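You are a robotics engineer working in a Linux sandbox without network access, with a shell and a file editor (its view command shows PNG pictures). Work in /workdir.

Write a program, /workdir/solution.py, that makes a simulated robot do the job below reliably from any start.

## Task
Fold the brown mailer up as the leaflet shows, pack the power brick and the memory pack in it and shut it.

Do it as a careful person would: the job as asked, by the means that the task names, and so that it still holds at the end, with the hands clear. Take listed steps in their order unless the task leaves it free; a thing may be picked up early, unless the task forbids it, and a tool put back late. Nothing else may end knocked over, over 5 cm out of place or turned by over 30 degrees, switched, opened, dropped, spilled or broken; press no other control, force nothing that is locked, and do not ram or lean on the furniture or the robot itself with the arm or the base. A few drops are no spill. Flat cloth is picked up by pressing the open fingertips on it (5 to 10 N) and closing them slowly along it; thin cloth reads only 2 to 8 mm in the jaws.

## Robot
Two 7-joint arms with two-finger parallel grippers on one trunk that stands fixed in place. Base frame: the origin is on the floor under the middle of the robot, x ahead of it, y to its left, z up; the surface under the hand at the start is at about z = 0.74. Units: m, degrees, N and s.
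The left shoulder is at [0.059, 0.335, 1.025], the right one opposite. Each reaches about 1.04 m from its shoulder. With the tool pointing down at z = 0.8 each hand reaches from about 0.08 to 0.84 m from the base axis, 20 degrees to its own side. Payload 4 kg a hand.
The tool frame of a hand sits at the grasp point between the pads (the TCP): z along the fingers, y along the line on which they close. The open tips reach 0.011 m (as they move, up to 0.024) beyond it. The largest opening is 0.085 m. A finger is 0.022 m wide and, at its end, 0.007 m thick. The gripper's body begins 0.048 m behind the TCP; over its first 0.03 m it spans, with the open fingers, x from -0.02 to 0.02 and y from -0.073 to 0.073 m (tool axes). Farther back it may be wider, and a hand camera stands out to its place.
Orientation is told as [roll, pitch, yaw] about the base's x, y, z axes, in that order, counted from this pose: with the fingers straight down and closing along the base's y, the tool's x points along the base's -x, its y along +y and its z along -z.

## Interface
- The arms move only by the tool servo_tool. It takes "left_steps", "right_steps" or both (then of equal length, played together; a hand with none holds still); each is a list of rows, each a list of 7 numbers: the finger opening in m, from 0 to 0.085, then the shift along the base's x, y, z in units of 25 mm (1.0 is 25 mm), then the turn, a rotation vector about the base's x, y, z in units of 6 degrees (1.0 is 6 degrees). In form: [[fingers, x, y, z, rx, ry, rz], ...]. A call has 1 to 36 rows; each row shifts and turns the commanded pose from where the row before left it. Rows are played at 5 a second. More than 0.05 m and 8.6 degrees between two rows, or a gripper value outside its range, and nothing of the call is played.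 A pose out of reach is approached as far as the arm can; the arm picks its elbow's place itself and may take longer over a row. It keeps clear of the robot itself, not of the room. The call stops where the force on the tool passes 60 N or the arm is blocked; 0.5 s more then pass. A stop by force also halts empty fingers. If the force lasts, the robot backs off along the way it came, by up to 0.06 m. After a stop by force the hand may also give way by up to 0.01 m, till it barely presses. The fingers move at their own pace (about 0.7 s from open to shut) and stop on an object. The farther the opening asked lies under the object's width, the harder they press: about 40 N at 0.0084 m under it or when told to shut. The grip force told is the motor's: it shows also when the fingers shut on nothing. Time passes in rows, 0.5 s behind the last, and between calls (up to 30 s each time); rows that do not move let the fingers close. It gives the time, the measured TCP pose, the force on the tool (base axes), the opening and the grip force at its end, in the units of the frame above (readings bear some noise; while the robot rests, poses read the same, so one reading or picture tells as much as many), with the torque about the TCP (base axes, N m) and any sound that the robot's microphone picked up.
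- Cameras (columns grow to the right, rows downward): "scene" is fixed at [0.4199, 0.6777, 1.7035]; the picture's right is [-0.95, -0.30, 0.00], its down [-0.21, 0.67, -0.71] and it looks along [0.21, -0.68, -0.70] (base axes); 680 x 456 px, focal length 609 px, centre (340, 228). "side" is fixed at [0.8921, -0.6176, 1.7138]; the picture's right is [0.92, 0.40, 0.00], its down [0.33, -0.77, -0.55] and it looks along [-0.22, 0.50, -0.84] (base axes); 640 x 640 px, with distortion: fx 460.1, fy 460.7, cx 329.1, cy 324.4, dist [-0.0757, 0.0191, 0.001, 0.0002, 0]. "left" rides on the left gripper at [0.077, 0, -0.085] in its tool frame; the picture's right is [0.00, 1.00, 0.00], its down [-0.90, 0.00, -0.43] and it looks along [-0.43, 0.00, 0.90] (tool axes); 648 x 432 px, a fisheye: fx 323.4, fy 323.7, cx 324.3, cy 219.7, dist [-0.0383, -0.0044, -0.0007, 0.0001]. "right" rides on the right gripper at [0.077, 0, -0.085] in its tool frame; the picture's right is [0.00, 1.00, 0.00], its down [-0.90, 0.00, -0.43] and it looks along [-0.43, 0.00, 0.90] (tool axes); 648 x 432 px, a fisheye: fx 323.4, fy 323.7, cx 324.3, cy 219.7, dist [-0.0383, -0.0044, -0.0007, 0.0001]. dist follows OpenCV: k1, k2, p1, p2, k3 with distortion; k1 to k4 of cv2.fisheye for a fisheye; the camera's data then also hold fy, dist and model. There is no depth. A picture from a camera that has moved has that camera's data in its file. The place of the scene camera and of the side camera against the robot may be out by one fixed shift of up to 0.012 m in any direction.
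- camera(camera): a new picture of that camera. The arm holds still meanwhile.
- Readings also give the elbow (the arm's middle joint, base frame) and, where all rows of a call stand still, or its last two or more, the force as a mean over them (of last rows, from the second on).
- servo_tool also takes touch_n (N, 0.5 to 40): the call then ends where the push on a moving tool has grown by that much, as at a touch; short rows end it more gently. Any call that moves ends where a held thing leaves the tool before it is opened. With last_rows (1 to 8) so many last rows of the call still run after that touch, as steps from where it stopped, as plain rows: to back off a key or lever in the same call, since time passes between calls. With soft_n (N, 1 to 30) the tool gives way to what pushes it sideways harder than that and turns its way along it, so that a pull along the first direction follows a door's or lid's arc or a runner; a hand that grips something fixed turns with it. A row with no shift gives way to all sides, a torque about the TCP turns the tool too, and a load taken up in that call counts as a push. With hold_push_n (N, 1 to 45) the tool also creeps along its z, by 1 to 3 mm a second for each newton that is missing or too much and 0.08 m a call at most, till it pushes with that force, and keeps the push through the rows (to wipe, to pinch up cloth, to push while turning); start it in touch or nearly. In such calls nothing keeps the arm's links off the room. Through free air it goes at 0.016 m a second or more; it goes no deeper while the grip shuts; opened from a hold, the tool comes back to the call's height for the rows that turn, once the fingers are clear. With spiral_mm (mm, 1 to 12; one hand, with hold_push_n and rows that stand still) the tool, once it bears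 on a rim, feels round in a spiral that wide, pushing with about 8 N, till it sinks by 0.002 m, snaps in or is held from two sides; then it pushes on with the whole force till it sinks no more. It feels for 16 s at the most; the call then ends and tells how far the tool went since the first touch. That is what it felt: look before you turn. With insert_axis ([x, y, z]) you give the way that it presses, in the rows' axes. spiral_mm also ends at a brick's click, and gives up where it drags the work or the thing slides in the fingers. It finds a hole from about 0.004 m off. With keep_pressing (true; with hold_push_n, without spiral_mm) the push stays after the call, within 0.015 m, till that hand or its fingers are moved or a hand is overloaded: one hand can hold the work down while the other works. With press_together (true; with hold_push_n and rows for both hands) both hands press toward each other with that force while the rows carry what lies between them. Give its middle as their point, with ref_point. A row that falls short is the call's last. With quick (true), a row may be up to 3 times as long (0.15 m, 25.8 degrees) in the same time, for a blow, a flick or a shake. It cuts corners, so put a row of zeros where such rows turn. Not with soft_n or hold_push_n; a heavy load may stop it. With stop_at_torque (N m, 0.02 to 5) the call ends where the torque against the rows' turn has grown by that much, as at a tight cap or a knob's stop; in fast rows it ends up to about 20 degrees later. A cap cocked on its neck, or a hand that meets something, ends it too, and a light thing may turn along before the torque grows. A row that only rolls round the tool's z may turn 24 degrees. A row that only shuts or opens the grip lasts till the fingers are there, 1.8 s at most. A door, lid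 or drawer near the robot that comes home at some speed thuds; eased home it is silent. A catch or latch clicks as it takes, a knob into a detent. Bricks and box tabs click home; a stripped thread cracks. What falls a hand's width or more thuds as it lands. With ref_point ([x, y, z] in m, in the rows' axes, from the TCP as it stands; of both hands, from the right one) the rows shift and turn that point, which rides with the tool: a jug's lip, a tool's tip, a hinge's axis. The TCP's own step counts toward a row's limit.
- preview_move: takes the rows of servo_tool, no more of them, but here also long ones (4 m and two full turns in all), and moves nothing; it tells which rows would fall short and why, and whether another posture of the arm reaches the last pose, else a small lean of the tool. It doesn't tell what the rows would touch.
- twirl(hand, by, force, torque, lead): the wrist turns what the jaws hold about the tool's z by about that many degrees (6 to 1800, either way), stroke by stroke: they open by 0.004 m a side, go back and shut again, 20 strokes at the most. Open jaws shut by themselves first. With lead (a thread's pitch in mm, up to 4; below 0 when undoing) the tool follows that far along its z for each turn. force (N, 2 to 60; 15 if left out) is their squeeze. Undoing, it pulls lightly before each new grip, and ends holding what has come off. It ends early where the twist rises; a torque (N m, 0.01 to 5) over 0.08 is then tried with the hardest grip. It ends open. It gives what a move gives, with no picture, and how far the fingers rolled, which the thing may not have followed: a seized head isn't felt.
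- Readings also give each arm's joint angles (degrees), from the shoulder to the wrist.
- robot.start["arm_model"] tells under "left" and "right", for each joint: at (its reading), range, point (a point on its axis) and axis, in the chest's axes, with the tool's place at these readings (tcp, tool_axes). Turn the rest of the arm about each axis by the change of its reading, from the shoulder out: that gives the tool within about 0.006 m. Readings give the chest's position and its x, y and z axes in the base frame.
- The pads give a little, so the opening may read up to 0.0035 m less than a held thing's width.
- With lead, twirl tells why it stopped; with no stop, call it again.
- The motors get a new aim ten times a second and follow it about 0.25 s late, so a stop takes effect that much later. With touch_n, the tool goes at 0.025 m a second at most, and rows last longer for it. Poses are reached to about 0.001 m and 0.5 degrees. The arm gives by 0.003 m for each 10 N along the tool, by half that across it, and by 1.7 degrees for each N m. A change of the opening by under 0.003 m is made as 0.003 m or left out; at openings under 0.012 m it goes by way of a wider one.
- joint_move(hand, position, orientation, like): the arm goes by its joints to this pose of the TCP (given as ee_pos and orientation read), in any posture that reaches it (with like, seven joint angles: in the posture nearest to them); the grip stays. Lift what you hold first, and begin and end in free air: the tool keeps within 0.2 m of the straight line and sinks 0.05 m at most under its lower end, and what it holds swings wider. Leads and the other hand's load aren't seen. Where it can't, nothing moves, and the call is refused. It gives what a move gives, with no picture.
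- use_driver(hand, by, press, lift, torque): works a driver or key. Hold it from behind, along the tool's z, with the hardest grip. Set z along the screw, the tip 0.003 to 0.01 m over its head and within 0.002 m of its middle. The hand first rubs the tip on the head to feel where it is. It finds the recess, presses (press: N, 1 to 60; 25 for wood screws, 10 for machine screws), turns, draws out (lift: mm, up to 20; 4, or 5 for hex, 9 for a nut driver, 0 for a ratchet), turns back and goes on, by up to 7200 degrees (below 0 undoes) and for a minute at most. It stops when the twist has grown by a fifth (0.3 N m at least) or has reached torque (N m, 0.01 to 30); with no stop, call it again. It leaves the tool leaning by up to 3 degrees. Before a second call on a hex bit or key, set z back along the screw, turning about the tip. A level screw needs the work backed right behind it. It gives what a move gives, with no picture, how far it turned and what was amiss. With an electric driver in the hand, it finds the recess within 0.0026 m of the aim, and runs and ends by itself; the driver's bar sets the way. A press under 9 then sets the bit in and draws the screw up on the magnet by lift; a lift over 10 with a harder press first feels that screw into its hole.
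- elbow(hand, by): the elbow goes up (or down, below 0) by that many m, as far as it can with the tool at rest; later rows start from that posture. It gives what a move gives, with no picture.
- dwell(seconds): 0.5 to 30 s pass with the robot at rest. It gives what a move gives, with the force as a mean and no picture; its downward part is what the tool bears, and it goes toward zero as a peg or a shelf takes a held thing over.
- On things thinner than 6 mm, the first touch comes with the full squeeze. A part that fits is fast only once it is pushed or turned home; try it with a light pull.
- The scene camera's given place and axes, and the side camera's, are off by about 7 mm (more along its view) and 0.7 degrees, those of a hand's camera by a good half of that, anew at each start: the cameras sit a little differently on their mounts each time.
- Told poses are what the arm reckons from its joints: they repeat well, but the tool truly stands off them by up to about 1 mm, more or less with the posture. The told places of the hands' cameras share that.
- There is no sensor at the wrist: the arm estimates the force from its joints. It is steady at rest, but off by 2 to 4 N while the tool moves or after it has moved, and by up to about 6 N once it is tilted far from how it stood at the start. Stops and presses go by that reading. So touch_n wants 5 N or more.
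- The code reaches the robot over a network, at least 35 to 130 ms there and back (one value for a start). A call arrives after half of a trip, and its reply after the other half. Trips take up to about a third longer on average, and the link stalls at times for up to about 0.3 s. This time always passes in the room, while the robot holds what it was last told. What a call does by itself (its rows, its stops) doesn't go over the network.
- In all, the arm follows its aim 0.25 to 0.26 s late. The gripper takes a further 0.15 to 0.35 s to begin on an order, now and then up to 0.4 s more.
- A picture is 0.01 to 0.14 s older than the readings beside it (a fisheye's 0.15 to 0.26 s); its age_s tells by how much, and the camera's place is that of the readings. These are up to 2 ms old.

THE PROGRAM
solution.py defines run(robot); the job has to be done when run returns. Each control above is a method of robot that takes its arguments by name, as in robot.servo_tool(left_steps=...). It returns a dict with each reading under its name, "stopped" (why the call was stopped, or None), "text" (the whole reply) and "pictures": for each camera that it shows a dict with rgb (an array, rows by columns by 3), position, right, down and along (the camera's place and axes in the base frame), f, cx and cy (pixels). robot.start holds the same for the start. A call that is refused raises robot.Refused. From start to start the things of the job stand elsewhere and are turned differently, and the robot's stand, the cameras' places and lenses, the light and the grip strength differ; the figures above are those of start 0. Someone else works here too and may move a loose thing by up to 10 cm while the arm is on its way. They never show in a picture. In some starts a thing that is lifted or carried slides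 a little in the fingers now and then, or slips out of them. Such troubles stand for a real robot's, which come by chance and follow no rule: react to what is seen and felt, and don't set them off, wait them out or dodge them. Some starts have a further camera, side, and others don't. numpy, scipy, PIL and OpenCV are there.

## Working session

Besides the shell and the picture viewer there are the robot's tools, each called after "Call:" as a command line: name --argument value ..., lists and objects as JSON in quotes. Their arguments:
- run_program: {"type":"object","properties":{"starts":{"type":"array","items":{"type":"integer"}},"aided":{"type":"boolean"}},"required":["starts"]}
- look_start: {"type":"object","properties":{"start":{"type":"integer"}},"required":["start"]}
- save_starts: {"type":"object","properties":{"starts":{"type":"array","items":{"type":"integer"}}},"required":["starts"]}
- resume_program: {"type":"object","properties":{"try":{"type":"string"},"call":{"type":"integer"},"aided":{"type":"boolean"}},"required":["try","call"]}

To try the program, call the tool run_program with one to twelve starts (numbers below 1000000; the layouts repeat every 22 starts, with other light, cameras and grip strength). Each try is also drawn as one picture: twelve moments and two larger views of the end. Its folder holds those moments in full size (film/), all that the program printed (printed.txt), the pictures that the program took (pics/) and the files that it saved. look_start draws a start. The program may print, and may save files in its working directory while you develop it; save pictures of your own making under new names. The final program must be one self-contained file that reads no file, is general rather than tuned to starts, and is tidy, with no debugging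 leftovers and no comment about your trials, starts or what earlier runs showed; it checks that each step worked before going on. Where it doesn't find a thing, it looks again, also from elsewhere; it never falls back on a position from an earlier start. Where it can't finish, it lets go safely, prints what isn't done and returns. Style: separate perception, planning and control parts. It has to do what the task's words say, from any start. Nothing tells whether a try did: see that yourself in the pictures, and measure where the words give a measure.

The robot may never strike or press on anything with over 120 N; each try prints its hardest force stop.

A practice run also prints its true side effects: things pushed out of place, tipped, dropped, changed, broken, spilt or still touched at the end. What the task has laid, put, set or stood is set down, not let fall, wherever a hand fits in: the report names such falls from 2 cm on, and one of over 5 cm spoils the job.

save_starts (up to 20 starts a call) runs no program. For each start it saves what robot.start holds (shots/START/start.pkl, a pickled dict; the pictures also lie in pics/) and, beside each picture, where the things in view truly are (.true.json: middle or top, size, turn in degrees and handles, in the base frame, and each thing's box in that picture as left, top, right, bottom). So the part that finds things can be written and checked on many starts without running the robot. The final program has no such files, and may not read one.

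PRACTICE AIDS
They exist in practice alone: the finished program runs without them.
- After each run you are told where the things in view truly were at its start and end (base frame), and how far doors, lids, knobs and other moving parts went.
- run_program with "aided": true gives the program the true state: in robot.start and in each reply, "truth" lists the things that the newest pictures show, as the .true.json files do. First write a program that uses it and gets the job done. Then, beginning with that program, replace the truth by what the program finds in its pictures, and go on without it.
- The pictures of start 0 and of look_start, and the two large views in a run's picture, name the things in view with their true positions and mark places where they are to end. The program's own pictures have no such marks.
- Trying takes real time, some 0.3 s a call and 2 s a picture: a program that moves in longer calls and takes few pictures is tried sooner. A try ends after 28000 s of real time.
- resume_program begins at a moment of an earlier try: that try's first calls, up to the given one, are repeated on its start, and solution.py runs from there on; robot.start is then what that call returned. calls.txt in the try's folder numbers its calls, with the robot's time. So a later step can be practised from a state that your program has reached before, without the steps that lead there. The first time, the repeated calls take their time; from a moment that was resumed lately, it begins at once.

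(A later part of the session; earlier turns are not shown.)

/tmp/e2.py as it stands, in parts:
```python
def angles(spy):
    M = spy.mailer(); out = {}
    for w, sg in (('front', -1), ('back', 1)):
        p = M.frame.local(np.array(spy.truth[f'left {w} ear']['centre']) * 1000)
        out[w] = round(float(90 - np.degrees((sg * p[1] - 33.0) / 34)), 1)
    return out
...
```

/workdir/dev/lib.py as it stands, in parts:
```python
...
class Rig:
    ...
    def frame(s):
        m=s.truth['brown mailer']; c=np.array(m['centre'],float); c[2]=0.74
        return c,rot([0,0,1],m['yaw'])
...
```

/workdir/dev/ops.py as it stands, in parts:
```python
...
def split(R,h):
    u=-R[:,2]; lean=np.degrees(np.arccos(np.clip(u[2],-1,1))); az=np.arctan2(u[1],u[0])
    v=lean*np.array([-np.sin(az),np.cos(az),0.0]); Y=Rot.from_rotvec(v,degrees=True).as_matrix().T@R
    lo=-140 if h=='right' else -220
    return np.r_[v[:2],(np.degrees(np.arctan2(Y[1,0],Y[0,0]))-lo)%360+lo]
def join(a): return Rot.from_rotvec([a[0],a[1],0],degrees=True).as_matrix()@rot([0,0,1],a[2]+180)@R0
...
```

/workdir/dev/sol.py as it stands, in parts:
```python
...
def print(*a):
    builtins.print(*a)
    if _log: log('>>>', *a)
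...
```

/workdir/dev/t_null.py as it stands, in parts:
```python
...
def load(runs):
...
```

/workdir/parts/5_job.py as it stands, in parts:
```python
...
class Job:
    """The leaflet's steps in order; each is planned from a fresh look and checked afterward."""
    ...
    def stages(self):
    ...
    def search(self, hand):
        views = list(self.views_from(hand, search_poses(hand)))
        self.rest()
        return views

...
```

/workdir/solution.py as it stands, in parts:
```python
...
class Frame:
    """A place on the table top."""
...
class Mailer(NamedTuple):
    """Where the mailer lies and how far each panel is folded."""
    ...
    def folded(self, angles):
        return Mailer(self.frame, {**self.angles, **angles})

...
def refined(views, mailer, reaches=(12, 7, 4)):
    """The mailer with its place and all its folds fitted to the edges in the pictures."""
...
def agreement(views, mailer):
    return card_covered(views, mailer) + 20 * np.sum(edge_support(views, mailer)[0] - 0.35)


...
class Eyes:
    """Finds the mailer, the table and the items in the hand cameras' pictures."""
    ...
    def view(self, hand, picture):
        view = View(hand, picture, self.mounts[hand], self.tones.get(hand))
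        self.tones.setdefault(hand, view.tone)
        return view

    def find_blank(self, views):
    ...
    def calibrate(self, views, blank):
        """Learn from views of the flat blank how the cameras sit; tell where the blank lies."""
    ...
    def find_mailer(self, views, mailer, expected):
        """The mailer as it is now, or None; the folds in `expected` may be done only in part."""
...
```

```bash
cd /workdir && cat > /tmp/m.py <<'E'
import cv2,numpy as np,sys
r='/workdir/runs/088_start129/pics/'
n=[('333_left','334_right'),('363_left','364_right'),('418_left','419_right')]
cv2.imwrite('/workdir/view/m129.png',np.vstack([np.hstack([cv2.imread(r+a+'.png') for a in p]) for p in n]))
E
python /tmp/m.py; cat dev/cam.py | head -30; cat dev/sol.py; sed -n 1,60p dev/t_find2.py
```

```text
import numpy as np, cv2, json, pickle
from PIL import Image
def load(path):
    d=json.load(open(path.replace('.png','.json')))
    for k in ('position','right','down','along'): d[k]=np.array(d[k],float)
    d['rgb']=np.array(Image.open(path).convert('RGB'))
    return d
def project(c,P):
    P=np.asarray(P,float); sh=P.shape[:-1]; P=P.reshape(-1,3)-c['position']
    x=P@c['right']; y=P@c['down']; z=P@c['along']
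    f=c['f']; fy=c.get('fy',f); m=c.get('model')
    if m=='fisheye':
        r=np.hypot(x,y); th=np.arctan2(r,z); k=c['dist']
        td=th*(1+k[0]*th**2+k[1]*th**4+k[2]*th**6+k[3]*th**8)
        s=td/np.maximum(r,1e-9); u=x*s; v=y*s
    else:
        z=np.maximum(z,1e-6); u=x/z; v=y/z
        if m is not None:
            k1,k2,p1,p2,k3=c['dist']; r2=u*u+v*v; g=1+k1*r2+k2*r2**2+k3*r2**3
            u,v=u*g+2*p1*u*v+p2*(r2+2*u*u), v*g+p1*(r2+2*v*v)+2*p2*u*v
    return np.stack([c['cx']+f*u,c['cy']+fy*v],-1).reshape(*sh,2)
def rectify(c,origin,eu,ev,nu,nv):
    U,V=np.meshgrid(np.arange(nu),np.arange(nv))
    P=np.asarray(origin)+U[...,None]*np.asarray(eu)+V[...,None]*np.asarray(ev)
    uv=project(c,P).astype(np.float32)
    return cv2.remap(c['rgb'],uv[...,0],uv[...,1],cv2.INTER_CUBIC)
"""Fold the brown mailer, pack the power brick and the memory pack in it and shut it.

Lengths are in millimetres and angles in degrees.  The mailer's own frame has its origin under
the middle of the bottom panel, X along the long side and Y toward the lid.

Parts: geometry (what hands and mailer look like), perception (where things are), planning
(which paths to take), control (playing them on the robot) and the job that ties them together.
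"""
import re
from contextlib import suppress
from functools import partial
from typing import NamedTuple

import cv2
import numpy as np
from scipy import ndimage
from scipy.spatial import cKDTree
from scipy.spatial.transform import Rotation


# ======================================================================================
# Geometry
# ======================================================================================

TABLE_TOP = 740.0
CARD = 2.8
HANDS = ("left", "right")
SIDE = {"left": -1, "right": 1}
OTHER = {"left": "right", "right": "left"}
UP = np.array([0.0, 0.0, 1.0])
TOOL_DOWN = np.diag([-1.0, 1.0, -1.0])


class Trouble(Exception):
    """A step did not go as planned."""


def sin(degrees):
    return np.sin(np.radians(degrees))


def cos(degrees):
    return np.cos(np.radians(degrees))


def wrap(degrees, about=0.0):
    return (degrees - about + 180.0) % 360.0 - 180.0 + about


def bearing(vector):
    return np.degrees(np.arctan2(vector[1], vector[0]))


def rotation(vector):
    """The rotation matrix of a rotation vector given in degrees."""
    return cv2.Rodrigues(np.radians(np.asarray(vector, float)))[0]


def rotation_between(start, end):
    return Rotation.from_matrix(end @ start.T).as_rotvec(degrees=True)


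def fingertip_reach(opening):
    """How far the fingertips stand beyond the tool centre point at this opening."""
    return np.sqrt(57.5 ** 2 - (opening / 2 - 5.7) ** 2) - 33.0


class Pose(NamedTuple):
    """A hand: tool centre point, attitude and jaw opening, in the base frame."""

    point: np.ndarray
    attitude: np.ndarray
    opening: float = 0.0

    def shifted(self, vector):
        return self._replace(point=self.point + vector)

    def raised(self, height):
        return self.shifted(height * UP)

    def backed(self, distance):
        return self.shifted(-distance * self.attitude[:, 2])

    def opened(self, opening):
        return self._replace(opening=opening)


class Frame:
    """A place on the table top."""

    def __init__(self, x, y, yaw):
        self.x, self.y, self.yaw = float(x), float(y), float(yaw)
        self.origin = np.array([self.x, self.y, TABLE_TOP])
        self.axes = rotation(UP * self.yaw)

    def point(self, local):
        return self.origin + self.vector(local)

    def vector(self, local):
        return np.asarray(local, float) @ self.axes.T

    def local(self, point):
        return (np.asarray(point, float) - self.origin) @ self.axes

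    def toward(self, goal, part):
        return Frame(self.x + (goal.x - self.x) * part, self.y + (goal.y - self.y) * part,
                     self.yaw + wrap(goal.yaw - self.yaw) * part)

    def near(self, other, distance, turn):
        return (np.hypot(self.x - other.x, self.y - other.y) <= distance
                and abs(wrap(self.yaw - other.yaw)) <= turn)

    def attitude(self, heading, lean=0.0, toward=None):
        """Fingers down, the camera on the side of `heading`, the wrist leaning `toward`."""
        toward = heading if toward is None else toward
        tilt = rotation([-sin(toward) * lean, cos(toward) * lean, 0])
        return self.axes @ tilt @ rotation(UP * (heading + 180)) @ TOOL_DOWN

    def tip(self, local, attitude, opening=0.0, edge=0.0):
        """The pose that puts the fingertips' middle, or a point `edge` beside it, on `local`."""
        offset = attitude @ [edge, 0, fingertip_reach(opening)]
        return Pose(self.point(local) - offset, attitude, opening)


BASE = Frame(0, 0, 0)


def outward(hand, angle=0.0):
    """A direction in the mailer's frame, given for the right hand and mirrored for the left."""
    return 90 + SIDE[hand] * (angle - 90)


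class Panel(NamedTuple):
    parent: str
    hinge: tuple
    axis: tuple
    outline: np.ndarray


def blank_panels():
    """The panels of the flat blank, each hinged on its parent; folding up counts positive."""
    def symmetric(half):
        return half + [(-x, y) for x, y in half[::-1]]

    corner = [(62 + 25 * cos(a), 285.5 + 25 * sin(a)) for a in (0, 22.5, 45, 67.5, 90)]
    ear = [(100, 64.5), (154, 64.5), (158.2, 70), (158.2, 112.5), (133.7, 126), (100, 128.5)]
    wing = [(92.2, 131.5), (112, 138), (122, 144.5), (132, 154), (141.7, 168), (151, 182),
            (151, 220), (92.2, 241.5)]
    front = [(0, -119.4), (7, -122.3), (10, -129.4), (100, -129.4), (100, -61.4)]
    panels = {
        "bottom": (None, (0, 0), (1, 0), symmetric([(103.3, -61.4), (103.3, 61.4)])),
        "front": ("bottom", (0, -61.4), (-1, 0), symmetric(front)[:-1]),
        "back": ("bottom", (0, 61.4), (1, 0), symmetric([(100, 61.4), (100, 129.5)])),
        "lid": ("back", (0, 129.5), (1, 0), symmetric([(92.2, 129.5), (92.2, 249)])),
        "flap": ("lid", (0, 249), (1, 0), symmetric([(87, 249)] + corner)),
    }
    for hand, side in SIDE.items():
        for name, parent, hinge, outline in (
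            ("front ear", "front", 100, [(x, -y) for x, y in ear]),
            ("back ear", "back", 100, ear),
            ("wing", "lid", 92.2, wing),
            ("outer", "bottom", 103.3, [(103.3, -63), (171.3, -63), (171.3, 63), (103.3, 63)]),
            ("top", f"{hand} outer", 171.3,
             [(171.3, -59.6), (178.3, -59.6), (178.3, 59.6), (171.3, 59.6)]),
            ("inner", f"{hand} top", 178.3,
             [(178.3, -59.6), (245.3, -56.6), (245.3, 56.6), (178.3, 59.6)]),
        ):
            panels[f"{hand} {name}"] = (parent, (side * hinge, 0), (0, -side),
                                        [(side * x, y) for x, y in outline])
    return {name: Panel(parent, hinge, axis, np.array(outline, float))
            for name, (parent, hinge, axis, outline) in panels.items()}


PANELS = blank_panels()


def placement(panel, angles):
    """Rotation and shift that take a panel's middle plane from the flat blank to its place."""
    parent, hinge, axis, _ = PANELS[panel]
    if parent is None:
        return np.eye(3), UP * CARD / 2
    turn, shift = placement(parent, angles)
    fold, pivot = rotation(np.r_[axis, 0] * angles.get(panel, 0.0)), np.r_[hinge, 0]
    return turn @ fold, turn @ (pivot - fold @ pivot) + shift


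def on_panel(panel, angles, x, y, z=0.0):
    turn, shift = placement(panel, angles)
    return turn @ [x, y, z] + shift


def outer_face(panel, angles, x, y):
    """A point on the side of a panel that lay on the table, and that side's normal."""
    turn, shift = placement(panel, angles)
    return turn @ [x, y, -CARD / 2] + shift, -turn[:, 2]


class Mailer(NamedTuple):
    """Where the mailer lies and how far each panel is folded."""

    frame: Frame
    angles: dict

    def angle(self, panel):
        return self.angles.get(panel, 0.0)

    def folded(self, angles):
        return Mailer(self.frame, {**self.angles, **angles})

    def at(self, frame):
        return Mailer(frame, self.angles)

    def outlines(self):
        """Each panel's outline in the base frame."""
        outlines = {}
        for name, panel in PANELS.items():
            turn, shift = placement(name, self.angles)
            outlines[name] = self.frame.point(panel.outline @ turn[:, :2].T + shift)
        return outlines


class Item(NamedTuple):
    """A thing to be packed, where it was last seen, and how far off its middle it is held."""

    name: str
    colour: str
    length: float
    width: float
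    height: float
    frame: Frame = None
    slid: float = 0.0

    def at(self, frame):
        return self._replace(frame=frame)

    def corners(self, z=0.0):
        return self.frame.point([(x * self.length / 2, y * self.width / 2, z)
                                 for x, y in ((1, 1), (-1, 1), (-1, -1), (1, -1))])


BRICK = Item("power brick", "black", 96, 42, 24)
MEMORY = Item("memory pack", "teal", 90, 52, 18)
ITEMS = (MEMORY, BRICK)


class Table(NamedTuple):
    """The free part of the table top: from its front edge to the leaflet, and end to end."""

    front: float
    back: float
    right: float
    left: float


CAMERA_PLACE = np.array([77.0, 0.0, -85.0])
SHOULDER = {hand: np.array([59.0, -335.0 * SIDE[hand], 1025.0]) for hand in HANDS}
WRIST_BEHIND = 286.0


def hand_spheres(pose):
    """Centres and radii of spheres that stand for a hand, its camera and its wrist."""
    half, tip = pose.opening / 2, fingertip_reach(pose.opening)
    spheres = [(0, 0, -70, 26), (0, 0, -115, 40), (0, 0, -180, 42), (0, 0, -250, 42),
               (81, 0, -96, 20)]
    for side in (1, -1):
        spheres += [(x, side * (half + 3.5), tip - z, 4) for x in (-7, 7) for z in (4, 14, 24)]
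        spheres += [(0, side * (half + 15), tip - 48, 15), (0, side * 50, -65, 20)]
    spheres = np.array(spheres)
    return np.c_[pose.point + spheres[:, :3] @ pose.attitude.T, spheres[:, 3]]


def wrist_from_shoulder(hand, pose):
    return pose.backed(WRIST_BEHIND).point - SHOULDER[hand]


class Arm:
    """Kinematics of one arm, for many postures at once."""

    def __init__(self, model, chest, chest_axes):
        self.zero = np.array(model["at"], float)
        self.limits = np.array(model["range"], float)
        self.points = 1000 * (np.array(model["point"]) @ chest_axes + chest)
        self.axes = np.array(model["axis"]) @ chest_axes
        self.axes /= np.linalg.norm(self.axes, axis=1, keepdims=True)
        self.cross = np.cross(np.eye(3), self.axes[:, None])
        self.tool = 1000 * (np.array(model["tcp"]) @ chest_axes + chest)
        self.attitude = (np.array(model["tool_axes"]) @ chest_axes).T

    def forward(self, postures):
        """Tool points, tool attitudes, joint points and joint axes."""
        change = (postures - self.zero)[:, :, None, None]
        turns = np.eye(3) + sin(change) * self.cross + (1 - cos(change)) * (self.cross @ self.cross)
        turn, shift = np.tile(np.eye(3), (len(postures), 1, 1)), np.zeros((len(postures), 3))
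        points, axes = [], []
        for joint, (point, axis) in enumerate(zip(self.points, self.axes)):
            points.append(turn @ point + shift)
            axes.append(turn @ axis)
            turn = turn @ turns[:, joint]
            shift = points[-1] - turn @ point
        return (turn @ self.tool + shift, turn @ self.attitude,
                np.stack(points, 1), np.stack(axes, 1))

    def linearised(self, postures, pose):
        """Jacobians, what is missing to `pose` (a radian counts 300 mm), and joint points."""
        tool, attitude, points, axes = self.forward(postures)
        twist = Rotation.from_matrix(pose.attitude @ attitude.transpose(0, 2, 1)).as_rotvec()
        jacobian = np.concatenate([np.cross(axes, tool[:, None] - points), 300 * axes], 2)
        return jacobian.transpose(0, 2, 1), np.c_[pose.point - tool, 300 * twist], points

    def follow(self, postures, pose, rounds=3):
        """The least joint motion to `pose`, as the servo takes it; also the miss and the joints."""
        for _ in range(rounds):
            jacobian, missing, _ = self.linearised(postures, pose)
            square = jacobian @ jacobian.transpose(0, 2, 1) + 100 * np.eye(6)
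            step = jacobian.transpose(0, 2, 1) @ np.linalg.solve(square, missing[..., None])
            step = np.degrees(step[..., 0])
            step /= np.maximum(1, np.abs(step).max(1, keepdims=True) / 20)
            postures = np.clip(postures + step, *self.limits.T)
        _, missing, points = self.linearised(postures, pose)
        return postures, np.linalg.norm(missing, axis=1), points

    def swivels(self, posture, pose, steps=9):
        """The postures that reach `pose` with the elbow swung to either side, in order."""
        middle = self.follow(np.array([posture], float), pose, 40)[0]
        chains, ends, ways = [middle], np.repeat(middle, 2, 0), None
        for _ in range(steps):
            idle = np.linalg.svd(self.linearised(ends, pose)[0])[2][:, -1]
            ways = idle[:1] * [[1], [-1]] if ways is None else ways
            ways = idle * np.sign(np.sum(idle * ways, 1, keepdims=True))
            ends = self.follow(ends + 18 * ways, pose, 4)[0]
            chains = [ends[:1]] + chains + [ends[1:]]
        return np.vstack(chains)


# ======================================================================================
# Perception: pictures
# ======================================================================================

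def ramp(values, zero, one):
    return np.clip((values - zero) / (one - zero), 0, 1)


def blurred(image, width=1.5):
    return cv2.GaussianBlur(image.astype(np.float32), (0, 0), width)


def unit(vectors):
    return vectors / np.maximum(np.linalg.norm(vectors, axis=-1, keepdims=True), 1e-9)


def mean_of_known(layers, weights=1.0):
    weights = np.isfinite(layers) * weights
    return (np.nan_to_num(layers) * weights).sum(0) / np.maximum(weights.sum(0), 1e-9)


class Grid:
    """Square cells on the table top; rows run along x."""

    def __init__(self, cell, x=(240, 1160), y=(-840, 840)):
        self.cell, self.corner = cell, np.array([x[0], y[0]], float)
        plane = np.mgrid[x[0]:x[1]:cell, y[0]:y[1]:cell].transpose(1, 2, 0)
        self.points = np.dstack([plane, np.full(plane.shape[:2], TABLE_TOP)])

    def drawn(self, outlines):
        """A mask of the cells that the outlines cover."""
        mask = np.zeros(self.points.shape[:2], np.uint8)
        for outline in outlines:
            cells = (np.asarray(outline)[:, 1::-1] - self.corner[::-1]) / self.cell
< truncated lines 395-2139 >
...g(work_frame(self.table))

    def bring_to_packing(self):
        """A lid that is part way down leaves no room to take hold of the front wall."""
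        if self.mailer.angle("lid") < 25:
            self.bring(packing_frame(self.table), 30)

    def fold_ears(self):
        for hand in HANDS[::-1]:
            ears = [f"{hand} {wall} ear" for wall in WALLS]
            self.fold(partial(plan_ears, hand=hand), self.bring_to_work,
                      dict.fromkeys(ears, 86), dict.fromkeys(ears, EAR_SQUARE))

    def roll_side_walls(self):
        for hand in HANDS[::-1]:
            self.fold(partial(plan_outer_wall, hand=hand), self.bring_to_work,
                      {f"{hand} outer": 45, "front": 78}, {f"{hand} outer": 30})
        for hand in HANDS[::-1]:
            self.roll_side_wall(hand)

    def roll_side_wall(self, hand):
        """Both tabs should be heard to click; if not, the wall is pressed home once more."""
        plan, clicks = partial(plan_inner_wall, hand=hand), self.arms.clicks
        wall = {f"{hand} outer": 90, f"{hand} top": 92, f"{hand} inner": 87}
        expected, least = {**wall, "front": 90, "back": 90}, dict(zip(wall, (80, 65, 65)))
        self.fold(plan, self.bring_to_work, expected, least)
        if self.arms.clicks < clicks + 2:
            self.work_on_mailer(plan, expected)
            self.fold(plan, self.bring_to_work, expected, least)

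    def make_room(self, item):
        """Move the box away from an item that lies too close to it, and lay the item aside."""
        frame, gap = self.mailer.frame, self.mailer.frame.y - item.frame.y
        if abs(gap) < 230:
            self.bring(Frame(frame.x, frame.y + np.sign(gap) * min(200, 280 - abs(gap)), frame.yaw))
        self.lay_aside(self.find(item), packing_ground(self.table))

    def put_in(self, item, x):
        for tries in range(2 * TRIES + 1):
            self.bring_to_packing()
            item = self.find(item)
            inside = in_box(item, self.mailer)
            if stowed(item, self.mailer) or inside and tries >= TRIES:
                return item
            plans = [partial(plan_packing, mailer=self.mailer, x=x, heading=heading, lean=lean)
                     for lean in (18, 28) for heading in (0, 180)]
            if tries < 2 * TRIES and not self.work_on_item(item, plans) and not inside:
                self.make_room(item)
        raise Trouble(f"the {item.name} did not get into the box")

    def pack(self):
        memory = self.put_in(MEMORY, 16)
        for _ in range(TRIES):
            if self.mailer.frame.local(memory.corners())[:, 0].min() < 16:
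                self.work_on_mailer(partial(plan_nudge, memory, x=49))
                memory = self.find(memory)
        self.put_in(BRICK, -16)

    def fold_wings(self):
        for hand in HANDS[::-1]:
            self.fold(partial(plan_wing, hand=hand), self.bring_to_packing,
                      {f"{hand} wing": 91}, {f"{hand} wing": 84})

    def shut(self):
        self.fold(plan_flap, self.bring_to_packing, {"flap": 62}, {"flap": 45})
        self.fold(plan_lid, self.bring_to_packing, {"lid": 90, "flap": 90}, {"lid": 86, "flap": 72})


def run(robot):
    """Do the stages in order; whatever stops one, the hands let go and move clear."""
    job = Job(robot)
    stages = job.stages()
    for index, (_, stage) in enumerate(stages):
        try:
            stage()
        except Exception as trouble:
            print(f"Stopped: {trouble}. Not done: {', '.join(name for name, _ in stages[index:])}.")
            with suppress(Trouble, robot.Refused):
                job.arms.withdraw()
                job.rest()
            return
    print("The mailer is folded, packed and shut.")

TRUTH,FIRST,LAST=0,0,9


# ---------------------------------------------------------------- development tail
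import os, json, pickle, time, builtins, traceback, inspect
_log = open('log.txt', 'w') if '/runs/' in os.getcwd() else None
def log(*a): builtins.print(*a, file=_log, flush=True)
def print(*a):
    builtins.print(*a)
    if _log: log('>>>', *a)
TRUE_NAMES = {'front wall': 'front', 'back wall': 'back', 'lid': 'lid', 'tuck flap': 'flap'}
for _h in HANDS:
    TRUE_NAMES.update({f'{_h} front ear': f'{_h} front ear', f'{_h} back ear': f'{_h} back ear', f'{_h} lid wing': f'{_h} wing',
                       f'{_h} outer wall': f'{_h} outer', f'{_h} wall top': f'{_h} top', f'{_h} inner wall': f'{_h} inner'})
def short(n): return ''.join(w[0] for w in n.split()).upper() if ' ' in n else n
def fmt(m): return f"({m.frame.x:.1f},{m.frame.y:.1f},{m.frame.yaw:.1f}) " + ' '.join(f'{short(k)}={v:.0f}' for k, v in m.angles.items() if abs(v) > 1.5)
class Spy:
    """Logs every call and keeps the truth."""
    def __init__(s, robot):
        s.robot, s.Refused, s.n, s.truth, s.last = robot, robot.Refused, 0, {}, robot.start
        start = robot.start
        if 'left_ee_pos' not in start: start = dict(robot.dwell(seconds=0.5))
        if 'arm_model' not in start:
            k = int(os.getcwd().split('start')[-1].split('_')[0].split('/')[0]) if _log else 0
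            start = dict(start, arm_model=pickle.load(open(f'/workdir/shots/{k % 22}/start.pkl', 'rb'))['arm_model'])
        s.start = s.last = start; s.note(start); s.looks = []
    def note(s, r):
        for t in r.get('truth') or []: s.truth[t['name'].replace('brown mailer ', '')] = dict(t, n=s.n)
    def mailer(s):
        m = s.truth['brown mailer']; A = [(0, 0)]; B = [m['centre'][:2]]
        for n, p in {'right outer wall': (103.3, 0), 'front wall': (0, -61.4), 'back wall': (0, 61.4), 'left outer wall': (-103.3, 0)}.items():
            t = s.truth.get(n)
            if t and t['n'] == m['n']: A.append(p); B.append(t['pivot'][:2])
        A = np.array(A, float); B = np.array(B) * 1000; yaw = m['yaw']
        if len(A) >= 4:
            a = A - A.mean(0); b = B - B.mean(0)
            yaw += np.clip(wrap(np.degrees(np.arctan2(np.sum(a[:, 0] * b[:, 1] - a[:, 1] * b[:, 0]), np.sum(a * b))) - yaw), -0.5, 0.5)
        c = B.mean(0) - rotation(UP * yaw)[:2, :2] @ A.mean(0)
        return Mailer(Frame(*c, yaw), {v: s.truth[k]['now'] for k, v in TRUE_NAMES.items() if k in s.truth})
    def __getattr__(s, name):
        f = getattr(s.robot, name)
        def call(**kw):
            try: r = f(**kw)
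            except s.Refused as e: log('   REFUSED', name, e); raise
            s.n += 1; s.note(r)
            if name == 'camera':
                if _log and s.truth:
                    with open('looks.jsonl', 'a') as o: o.write(json.dumps({'n': s.n, 'camera': kw['camera'], 'truth': s.truth, 'hands': {k: v for k, v in s.last.items() if k.split('_', 1)[-1] in ('ee_pos', 'orientation', 'gripper_width', 'joint angles')}}) + '\n')
                return r
            if _log:
                with open('calls.jsonl', 'a') as o: o.write(json.dumps({'n': s.n, 'name': name, 'kw': kw, 'r': {k: v for k, v in r.items() if k.split('_', 1)[-1] in ('ee_pos', 'orientation', 'gripper_width', 'joint angles', 'elbow', 'contact_force', 'stopped', 't')}, 'keys': [k for k in r if k not in s.start]}, default=lambda x: np.asarray(x).tolist()) + '\n')
            s.last = r; o = f"[{s.n}] {r['t']:.0f}s {name[:5]}"
            M = s.mailer() if 'brown mailer' in s.truth else None
            F = M.frame if M else BASE
            for h in HANDS:
                if h + '_steps' in kw or kw.get('hand') == h:
                    R = Rotation.from_euler('xyz', r[h + '_orientation'], degrees=True).as_matrix() @ TOOL_DOWN
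                    p = F.local(np.array(r[h + '_ee_pos']) * 1000 + R[:, 2] * fingertip_reach(r[h + '_gripper_width'] * 1000))
                    o += f" {h[0].upper()}{len(kw.get(h + '_steps', ''))}({p[0]:.0f},{p[1]:.0f},{p[2]:.0f}) f{np.round(np.array(r[h + '_contact_force']) @ F.axes).astype(int).tolist()} g{r[h + '_gripper_width'] * 1000:.0f} e{r[h + '_elbow'][1] * 1000:.0f}".replace(', ', ',')
            if M:
                t = fmt(M) + (f" tilt{s.truth['brown mailer']['tilt']}" if s.truth['brown mailer'].get('tilt') else '')
                new = [w for w in t.split() if w not in getattr(s, 'words_', None) or []] if 'words_' in s.__dict__ else t.split()
                s.words_ = t.split(); o += ' | ' + ' '.join(new)
            if _log: log(o)
            known = ('hardest press', 'stops so far', 'mean force', 'still pressing', 'ee_pos', 'orientation', 'contact_force', 'torque', 'gripper_', 'joint angles', 'elbow', 'chest', 't:')
            for l in r['text'].split('\n'):
                if not any(k in l.split(':')[0] + ':' for k in known) and 'allow a turn' not in l and l not in ('taken', ''): log('   !', l[:200])
            return r
        return call
TABLES = json.load(open('/workdir/dev/tables.json')) if os.path.exists('/workdir/dev/tables.json') else {}
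def err(a, b, k=1): return f'[{a.x - b.x:+.1f} {a.y - b.y:+.1f} {wrap(k * (a.yaw - b.yaw)) / k:+.1f}]'
class TruthEyes(Eyes):
    """TRUTH 1: the truth steers, 2: only compared."""
    spy = None; layout = 0
    def calibrate(s, views, blank):
        m = Eyes.calibrate(s, views, blank); t = s.spy.mailer(); log('  calibrated', err(m.frame, t.frame), json.dumps({h: np.round(v, 3).tolist() for h, v in s.mounts.items()})); return t if TRUTH == 1 else m
    def find_table(s, views, blank):
        t = Eyes.find_table(s, views, blank) if views else Table(*TABLES[str(s.layout)]); log('  table', np.round(t, 1).tolist()); return t
    def find_mailer(s, views, mailer, expected):
        t = s.spy.mailer()
        if _log:
            with open('finds.jsonl', 'a') as o: o.write(json.dumps({'n': s.spy.n, 'views': len(views), 'frame': [mailer.frame.x, mailer.frame.y, mailer.frame.yaw], 'angles': mailer.angles, 'expected': expected, 'mounts': {h: v.tolist() for h, v in s.mounts.items()}}) + '\n')
        if TRUTH == 1: log('  look', fmt(t)); return t
        m = Eyes.find_mailer(s, views, mailer, expected)
        if m is None: log('  look', fmt(t), 'NONE'); return m
        log('  look', fmt(t), f'q{outline_shown(views, m):.2f}', 'ERR', err(m.frame, t.frame), ' '.join(f'{short(k)}{m.angle(k) - v:+.0f}' for k, v in t.angles.items() if abs(m.angle(k) - v) > 2.5)); return m
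    def unmoved(s, views, mailer):
        if _log:
            with open('finds.jsonl', 'a') as o: o.write(json.dumps({'n': s.spy.n, 'views': 1, 'frame': [mailer.frame.x, mailer.frame.y, mailer.frame.yaw], 'angles': mailer.angles, 'expected': {}, 'mounts': {h: v.tolist() for h, v in s.mounts.items()}}) + '\n')
        ok = Eyes.unmoved(s, views, mailer); log('  unmoved', ok, err(mailer.frame, s.spy.mailer().frame)); return ok
    def slide_in_hand(s, view, item, pose):
        d = Eyes.slide_in_hand(s, view, item, pose); t = s.spy.truth[item.name]
        true = (np.array(t['centre']) * 1000 - pose.backed(-fingertip_reach(item.width)).point)
        log('  slid', round(d, 1), 'true', round(true @ unit(pose.attitude[:, 0] * (1, 1, 0)), 1), 'z', round(true[2], 1), t.get('tilt') or ''); return d
    def find_item(s, views, item, mailer):
        seen = Eyes.find_item(s, views, item, mailer) if views else None
        t = s.spy.truth.get(item.name)
        if t is None: log('  item', item.name, 'no truth', seen and (seen.frame.x, seen.frame.y)); return seen
        true = item.at(Frame(t['centre'][0] * 1000, t['centre'][1] * 1000, wrap(2 * t['yaw'], 2 * item.frame.yaw if item.frame else 0) / 2))
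        log('  item', item.name, t['centre'], t['yaw'], t.get('tilt') or '', 'ERR', seen and err(seen.frame, true.frame, 2), np.round(getattr(s, 'score', 0), 2), 'narrow' if seen and seen.width < 30 else '')
        return true if TRUTH == 1 else seen
def layout_of_run():
    return int(re.search(r'start(\d+)', os.getcwd()).group(1)) % 22
def logged(job):
    for name in ('carry_out',):
        f = getattr(job, name)
        def g(plan, *a, f=f):
            log('==', getattr(getattr(plan, 'func', plan), '__name__', ''), {k: (round(v.x), round(v.y), round(v.yaw)) if isinstance(v, Frame) else v for k, v in getattr(plan, 'keywords', {}).items() if k not in ('mailer', 'nooks', 'frames')},
                {h: (None if q is None else np.round(q).astype(int).tolist(), round(m)) for h, (q, m) in job.postures_for(plan(a[0])).items()})
            return f(plan, *a)
        setattr(job, name, g)
    return job
def run(robot, layout=None):
    spy = Spy(robot); job = logged(Job(spy)); t0 = time.time()
    if TRUTH:
        job.eyes = TruthEyes(); job.eyes.spy = spy; job.eyes.layout = layout_of_run() if layout is None else layout
    stages = job.stages()
    try:
        if FIRST:
            job.table = job.eyes.find_table(None, None); job.arms.wall = job.table.right; job.mailer = spy.mailer(); job.items = {i.name: job.eyes.find_item(None, i, None) for i in ITEMS if i.name in spy.truth}; job.look()
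        for name, stage in stages[FIRST:LAST]:
            log('#####', name, f'real {time.time() - t0:.0f}s'); stage()
        log('##### END', f'real {time.time() - t0:.0f}s', fmt(job.mailer))
    except Exception:
        log(traceback.format_exc()); log('##### FAILED', f'real {time.time() - t0:.0f}s')
    return job
"""Wrong priors, and folds that did not happen."""
import sys,time; sys.path.insert(0,'/workdir/dev')
from finds import *
rng=np.random.default_rng(1); mode=sys.argv[1]
for run in sys.argv[2:]:
    F=[f for f in finds(run) if f['views']==(1 if mode=='one' else 2)]; print(run); worst=1
    for i,f in enumerate(F):
        t=f['true']; prior,exp=f['prior'],f['expected']
        if mode=='undone':
            if i+1>=len(F) or not F[i+1]['expected']: continue
            prior,exp=t,F[i+1]['expected']
        elif mode!='one':
            if not exp and i%3: continue
            a=rng.uniform(0,360); r,w=(rng.uniform(30,110),25) if mode=='moved' else (rng.uniform(100,250),90)
            prior=shifted(prior,(r*cos(a),r*sin(a),rng.uniform(-w,w)))
        if mode=='one':
            e,V=views_of(f); o=[]
            for ch in ((0,0,0),(15,0,0),(0,-15,0),(40,40,10)):
                ok=e.unmoved(V,shifted(t,ch)); o.append(f'{int(ok)} {e.quality[0] if not any(ch) else ""} {e.quality[1]:.2f}')
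            print(i,' | '.join(o)); continue
        e,V=views_of(f); t0=time.time(); m=e.find_mailer(V,prior,exp)
        if m is None: print(i,'NONE',e.quality); continue
        d=np.hypot(m.frame.x-t.frame.x,m.frame.y-t.frame.y); A={k:m.angle(k)-v for k,v in t.angles.items() if k[-3:]!="top" and not ("ear" in k and (v<-5 or t.angle(k.split()[0]+" top")>60))}
        worst=min(worst,e.quality[1])
        if d>3.2 or abs(wrap(m.frame.yaw-t.frame.yaw))>1.2 or max(map(abs,A.values()))>7 or e.quality[1]<0.8:
            print(f' {i}',' '.join(map(short,exp)),'prior',err(prior.frame,t.frame),'err',err(m.frame,t.frame),' '.join(f'{short(k)}{t.angle(k):.0f}{v:+.0f}' for k,v in A.items() if abs(v)>4),'q',e.quality[0],f'{e.quality[1]:.2f}',e.quality[2],f'{time.time()-t0:.1f}s')
```

View /workdir/view/m129.png

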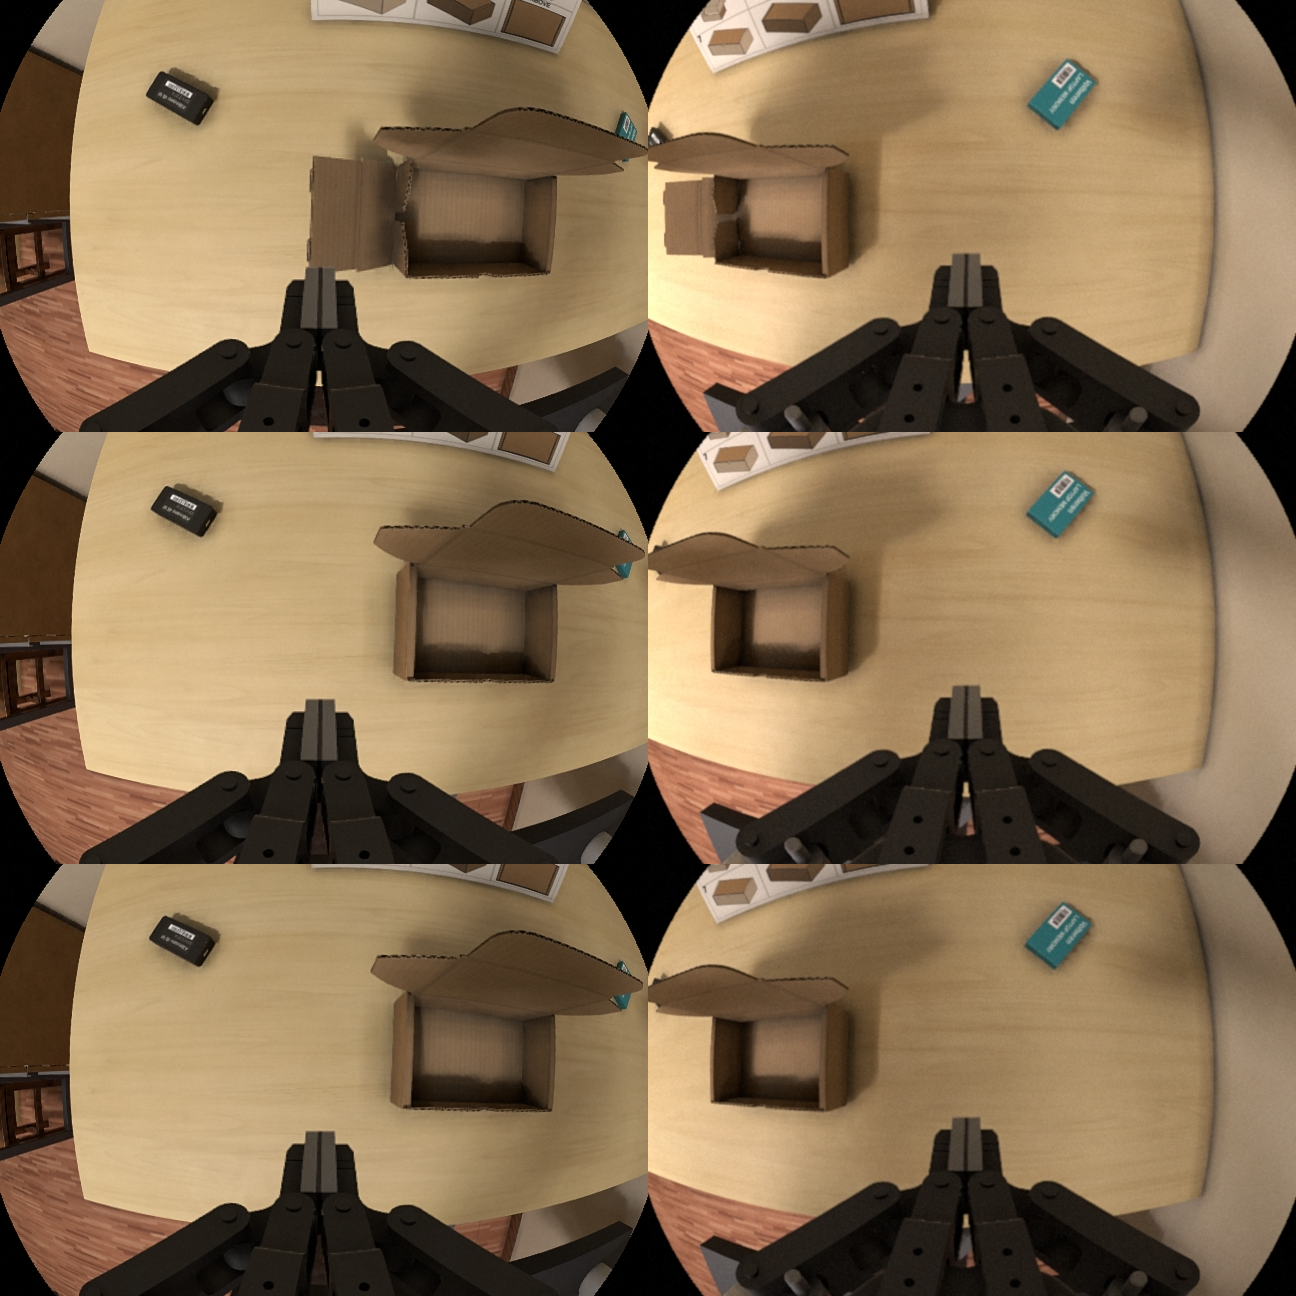

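```bash
cd /workdir && cat > dev/replay.py <<'E'
"""Replay the perception of an unaided run."""
import sys,glob,importlib.util,numpy as np
sys.dont_write_bytecode=True
sys.path.insert(0,'/workdir/dev'); import cam
sp=importlib.util.spec_from_file_location('S','/workdir/solution.py'); S=importlib.util.module_from_spec(sp); sp.loader.exec_module(S)
def files_of(run): return [p for p in sorted(glob.glob(f'/workdir/runs/{run}/pics/*.png')) if '/000_' not in p]
def eyes_of(run):
    e=S.Eyes(); V=[e.view(p[:-4].split('_')[-1],cam.load(p)) for p in files_of(run)[:10]]
    b=e.calibrate(V,e.find_blank(V[:4])); return e,b
def views(e,run,*names): return [e.view(n.split('_')[-1],cam.load(f'/workdir/runs/{run}/pics/{n}.png')) for n in names]
def short(n): return ''.join(w[0] for w in n.split()).upper() if ' ' in n else n
def fmt(m): return 'None' if m is None else f"({m.frame.x:.1f},{m.frame.y:.1f},{m.frame.yaw:.1f}) " + ' '.join(f'{short(k)}={v:.0f}' for k, v in m.angles.items() if abs(v) > 1.5)
E
cat > /tmp/r.py <<'E'
import sys; sys.path.insert(0,'/workdir/dev')
from replay import *
run='088_start129'; e,b=eyes_of(run)
A={'front':82,'back':85,'right outer':90,'right top':92,'right inner':87,'left outer':42}
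A.update({f'{h} {w} ear':88 for h in S.HANDS for w in S.WALLS})
m=S.Mailer(S.Frame(555,118,-91),A)
m=e.find_mailer(views(e,run,'333_left','334_right'),m,{}); print(fmt(m))
exp={'left outer':90,'left top':92,'left inner':87,'front':90,'back':90}
for p in (('363_left','364_right'),('390_left','391_right'),('418_left','419_right')):
    V=views(e,run,*p)
    good=S.refined(V,m.folded(exp)); print('  good',fmt(good),S.agreement(V,good))
    for panel in ('left outer','left top','left inner'):
        print('  ',panel,[int(S.agreement(V,good.folded({panel:a}))-S.agreement(V,good)) for a in range(0,111,6)])
    m=e.find_mailer(V,m,exp); print(fmt(m),S.agreement(V,m))
E
python /tmp/r.py
```

```text
(553.8,118.0,-92.4) front=89 back=87 RO=89 RT=92 RI=87 LO=44 LBE=86 LFE=86 RBE=88 RFE=88
  good (553.7,118.5,-92.5) front=90 back=88 RO=89 RT=92 RI=87 LO=90 LBE=85 LFE=84 RBE=88 RFE=88 flap=2 LT=90 LI=84 51696.793
   left outer [-6461, -6675, -7188, -7088, -7171, -7033, -6696, -6330, -5762, -5345, -4658, -3928, -3198, -1711, -834, 9, -258, -697, -668]
   left top [-1314, -1294, -1072, -980, -861, -829, -697, -360, -284, -228, -133, 230, 78, 90, -45, 11, 127, 135, -666]
   left inner [-961, -1039, -1088, -1009, -977, -872, -70, -27, 7, 88, 246, 351, 79, -34, 0, 117, 144, -563, -1269]
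(553.6,118.5,-92.5) front=90 back=88 RO=89 RT=92 RI=88 LO=90 LBE=84 LFE=84 RBE=88 RFE=88 flap=2 LT=96 LI=84 51797.42
  good (554.8,119.0,-92.6) front=90 back=89 RO=89 RT=92 RI=88 LO=90 LBE=84 LFE=84 RBE=88 RFE=88 flap=2 LT=89 LI=83 RW=-2 49801.04
   left outer [-6420, -6609, -7125, -7071, -7236, -7084, -6787, -6329, -5803, -5406, -4691, -3932, -3174, -1727, -839, 4, -244, -700, -755]
   left top [-1346, -1291, -1172, -1013, -907, -822, -645, -314, -302, -249, -137, 210, 120, 104, -50, -28, 120, 146, -529]
   left inner [-1009, -1019, -1004, -997, -960, -881, -84, -85, -42, 79, 245, 388, 111, -49, -7, 137, 156, -388, -1121]
(554.7,119.1,-92.6) front=90 back=89 RO=89 RT=91 RI=88 LO=90 LBE=84 LFE=84 RBE=88 RFE=88 LT=99 LI=86 RW=-2 50022.645
  good (555.1,119.2,-92.7) front=90 back=89 RO=89 RT=91 RI=88 LO=90 LBE=85 LFE=84 RBE=88 RFE=88 LT=93 LI=88 RW=-2 50623.617
   left outer [-6611, -6693, -7121, -7347, -7239, -7047, -6615, -6210, -5840, -5176, -4603, -3832, -2984, -1753, -903, 9, -553, -722, -711]
   left top [-1494, -1269, -1146, -991, -953, -860, -714, -438, -368, -254, -99, 150, -187, -127, -87, -25, 153, -395, -1238]
   left inner [-1068, -1121, -1116, -1051, -1015, -998, -172, -123, -22, 93, 279, 73, -138, -104, -29, -5, -95, -1067, -1843]
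(555.0,119.1,-92.7) front=90 back=89 RO=89 RT=91 RI=89 LO=90 LBE=85 LFE=84 RBE=88 RFE=88 LT=97 LI=89 RW=-2 50686.867
```

```bash
cd /workdir && cat >> dev/replay.py <<'E'
class Stop(BaseException): pass
def chain(run,verbose=True,clicks=2,upto=6):
    """The job's looks, replayed on the run's pictures; yields (files, views, prior, expected, seen)."""
    import pickle,re
    k=int(re.search(r'start(\d+)',run)[1]); F=files_of(run); out=[]
    class R: Refused=KeyError; start=pickle.load(open(f'/workdir/shots/{k%22}/start.pkl','rb'))
    job=S.Job(R); used=[]
    def picture(h):
        if not F: raise Stop('no more pictures')
        if not F[0].endswith(h+'.png'): raise Stop('out of step at '+F[0])
        used.append(F[0].split('/')[-1][:-4]); return cam.load(F.pop(0))
    job.arms.picture=picture; job.arms.play=lambda s:None; job.arms.take_posture=lambda *a:None; job.arms.withdraw=lambda:None
    job.postures_for=lambda steps:{h:(None,99) for h in S.HANDS}; job.feasible=lambda *a:True
    co=job.carry_out
    def carry_out(plan,*a):
        name=getattr(plan,'func',plan).__name__
        if name=='plan_inner_wall': job.arms.clicks+=clicks
        if verbose: print('==',name,getattr(plan,'keywords',{}).get('hand',''))
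        co(plan,*a)
    job.carry_out=carry_out
    fm=job.eyes.find_mailer
    def find_mailer(V,m,exp):
        r=fm(V,m,exp); out.append((used[-2:],V,m,exp,r))
        if verbose: print('  ',used[-1],fmt(r))
        return r
    job.eyes.find_mailer=find_mailer
    try:
        for _,stage in job.stages()[:upto]: stage()
    except (Stop,S.Trouble) as t: print(run,'ended:',t)
    return job,out
E
cat > /tmp/r.py <<'E'
import sys; sys.path.insert(0,'/workdir/dev')
from replay import *
job,out=chain('088_start129')
E
time python /tmp/r.py | tail -16; grep -n "def plan_inner_wall" -A62 parts/2_planning.py
```

```text
   201_right (550.3,116.7,-91.2) front=73 back=68 LBE=-2 LO=-2 RFE=84 RBE=87
== plan_ears left
   225_right (550.4,116.8,-91.1) front=72 back=69 LFE=86 LBE=87 RFE=84 RBE=87
== plan_outer_wall right
   252_right (551.2,119.0,-91.4) front=79 back=68 LFE=86 LBE=86 RFE=83 RBE=85 RO=47
== plan_outer_wall left
   280_right (553.1,117.0,-91.9) front=79 back=68 LFE=87 LBE=86 LO=47 RFE=84 RBE=85 RO=46
== plan_inner_wall right
   334_right (553.7,117.8,-92.4) front=89 back=87 flap=2 LFE=85 LBE=85 LO=44 RFE=85 RBE=83 RO=89 RT=91 RI=88
== plan_inner_wall left
   364_right (553.6,118.4,-92.5) front=90 back=88 flap=2 LFE=84 LBE=84 LO=90 LT=96 LI=60 RFE=86 RBE=83 RO=89 RT=91 RI=88
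== plan_inner_wall left
   391_right (554.7,119.0,-92.6) front=90 back=89 flap=2 LFE=84 LBE=84 LO=90 LT=97 LI=60 RFE=86 RBE=83 RW=-2 RO=89 RT=91 RI=89
== plan_inner_wall left
   419_right (555.1,119.1,-92.7) front=90 back=89 LFE=84 LBE=85 LO=90 LT=96 LI=60 RFE=86 RBE=84 RW=-2 RO=89 RT=90 RI=89
088_start129 ended: the left outer and the left top and the left inner did not stay folded
539:def plan_inner_wall(mailer, hand):
540-    """Open jaws roll the inner wall over the ears and pinch it home; a press seats its tabs."""
541-    frame, side, other = mailer.frame, SIDE[hand], OTHER[hand]
542-
543-    def jaws(x, z, opening, lean=0.0):
544-        """The inner finger's gripping edge at (x, z)."""
545-        middle = (side * (x + opening / 2 * cos(lean)), -8, z - opening / 2 * sin(lean))
546-        return frame.tip(middle, frame.attitude(270, lean, outward(hand)), opening)
547-
548-    def knuckling(x, z, lean):
549-        """The back of the inner finger at (x, z)."""
550-        return jaws(x + 7 * cos(lean), z - 7 * sin(lean), 56, lean)
551-
552-    def behind_wall(angle, length):
553-        """While the wall lies flatter than the finger, its far edge bears on the finger."""
554-        slope = max(angle, 68)
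555-        return (103.3 + length * cos(angle) - 20 * cos(slope) + 1.4 * sin(angle),
556-                1.4 + length * sin(angle) - 20 * sin(slope) - 1.4 * cos(angle))
557-
558-    def raising(angle):
559-        return knuckling(*behind_wall(angle, 142), 22)
560-
561-    def tipping(angle):
562-        radius = np.interp(angle, (0, 90), (52, 50))
563-        return knuckling(103.3 - radius * sin(angle) + 1.4 * cos(angle),
564-                         69.4 + radius * cos(angle) + 1.4 * sin(angle),
565-                         np.interp(angle, (0, 75), (22, 6)))
566-
567-    def shoving(angle):
568-        """The outer finger raises a wall that is bent already, the bend between the jaws."""
569-        x, z = behind_wall(angle, 71)
570-        return jaws(x - 85 * cos(22), z + 85 * sin(22), 85, 22)
571-
572-    def lowering(angle):
573-        radius = np.interp(angle, (12, 24, 36, 48, 56, 62, 68), (40, 41, 43, 46, 50, 55, 59))
574-        x = 96.4 - radius * cos(angle) - 1.4 * sin(angle)
575-        z = 68.4 - radius * sin(angle) + 1.4 * cos(angle)
576-        opening = min(56, np.interp(angle, (0, 60), (114, 105.5)) - x)
577-        return jaws(x, z, opening, np.interp(angle, (0, 50), (6, 0)))
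578-
579-    def pinching(opening):
580-        return jaws(104.7 - max(opening, 10), 13, max(opening, 10)).opened(opening)
581-
582-    def seating(z):
583-        return frame.tip((97 * side, -8, z), frame.attitude(270))
584-
585-    def brace(depth):
586-        """Front and back wall need play while the top of the side wall passes between them."""
587-        pose = on_ears(mailer, other, depth=depth)
588-        return [move(other, pose, stride=5, settle=2)] if leaning else []
589-
590-    outer = mailer.angle(f"{hand} outer")
591-    leaning = min(mailer.angle("front"), mailer.angle("back")) < 85
592-    holding = hold_down(mailer, other, -58 * side, -8, frame.attitude(outward(other), 7))
593-    if mailer.angle(f"{hand} top") + mailer.angle(f"{hand} inner") < 60:
594-        start = min(60, outer - 5)
595-        steps = [*holding, Look(hand),
596-                 travel(hand, raising(start).shifted(frame.vector([30 * side, 0, 80])),
597-                        raising(start).shifted(frame.vector([15 * side, 0, 5]))),
598-                 move(hand, *map(raising, np.linspace(start, 90, 6)),
599-                      *map(tipping, range(15, 76, 15)), stride=12, settle=1),
600-                 move(hand, tipping(75).shifted(frame.vector([3 * side, 0, 0])), settle=1),
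601-                 *([Release(other, 100), *plan_brace(mailer, other)] if leaning else []),
real	0m45.485s
user	0m45.306s
sys	0m0.295s
```

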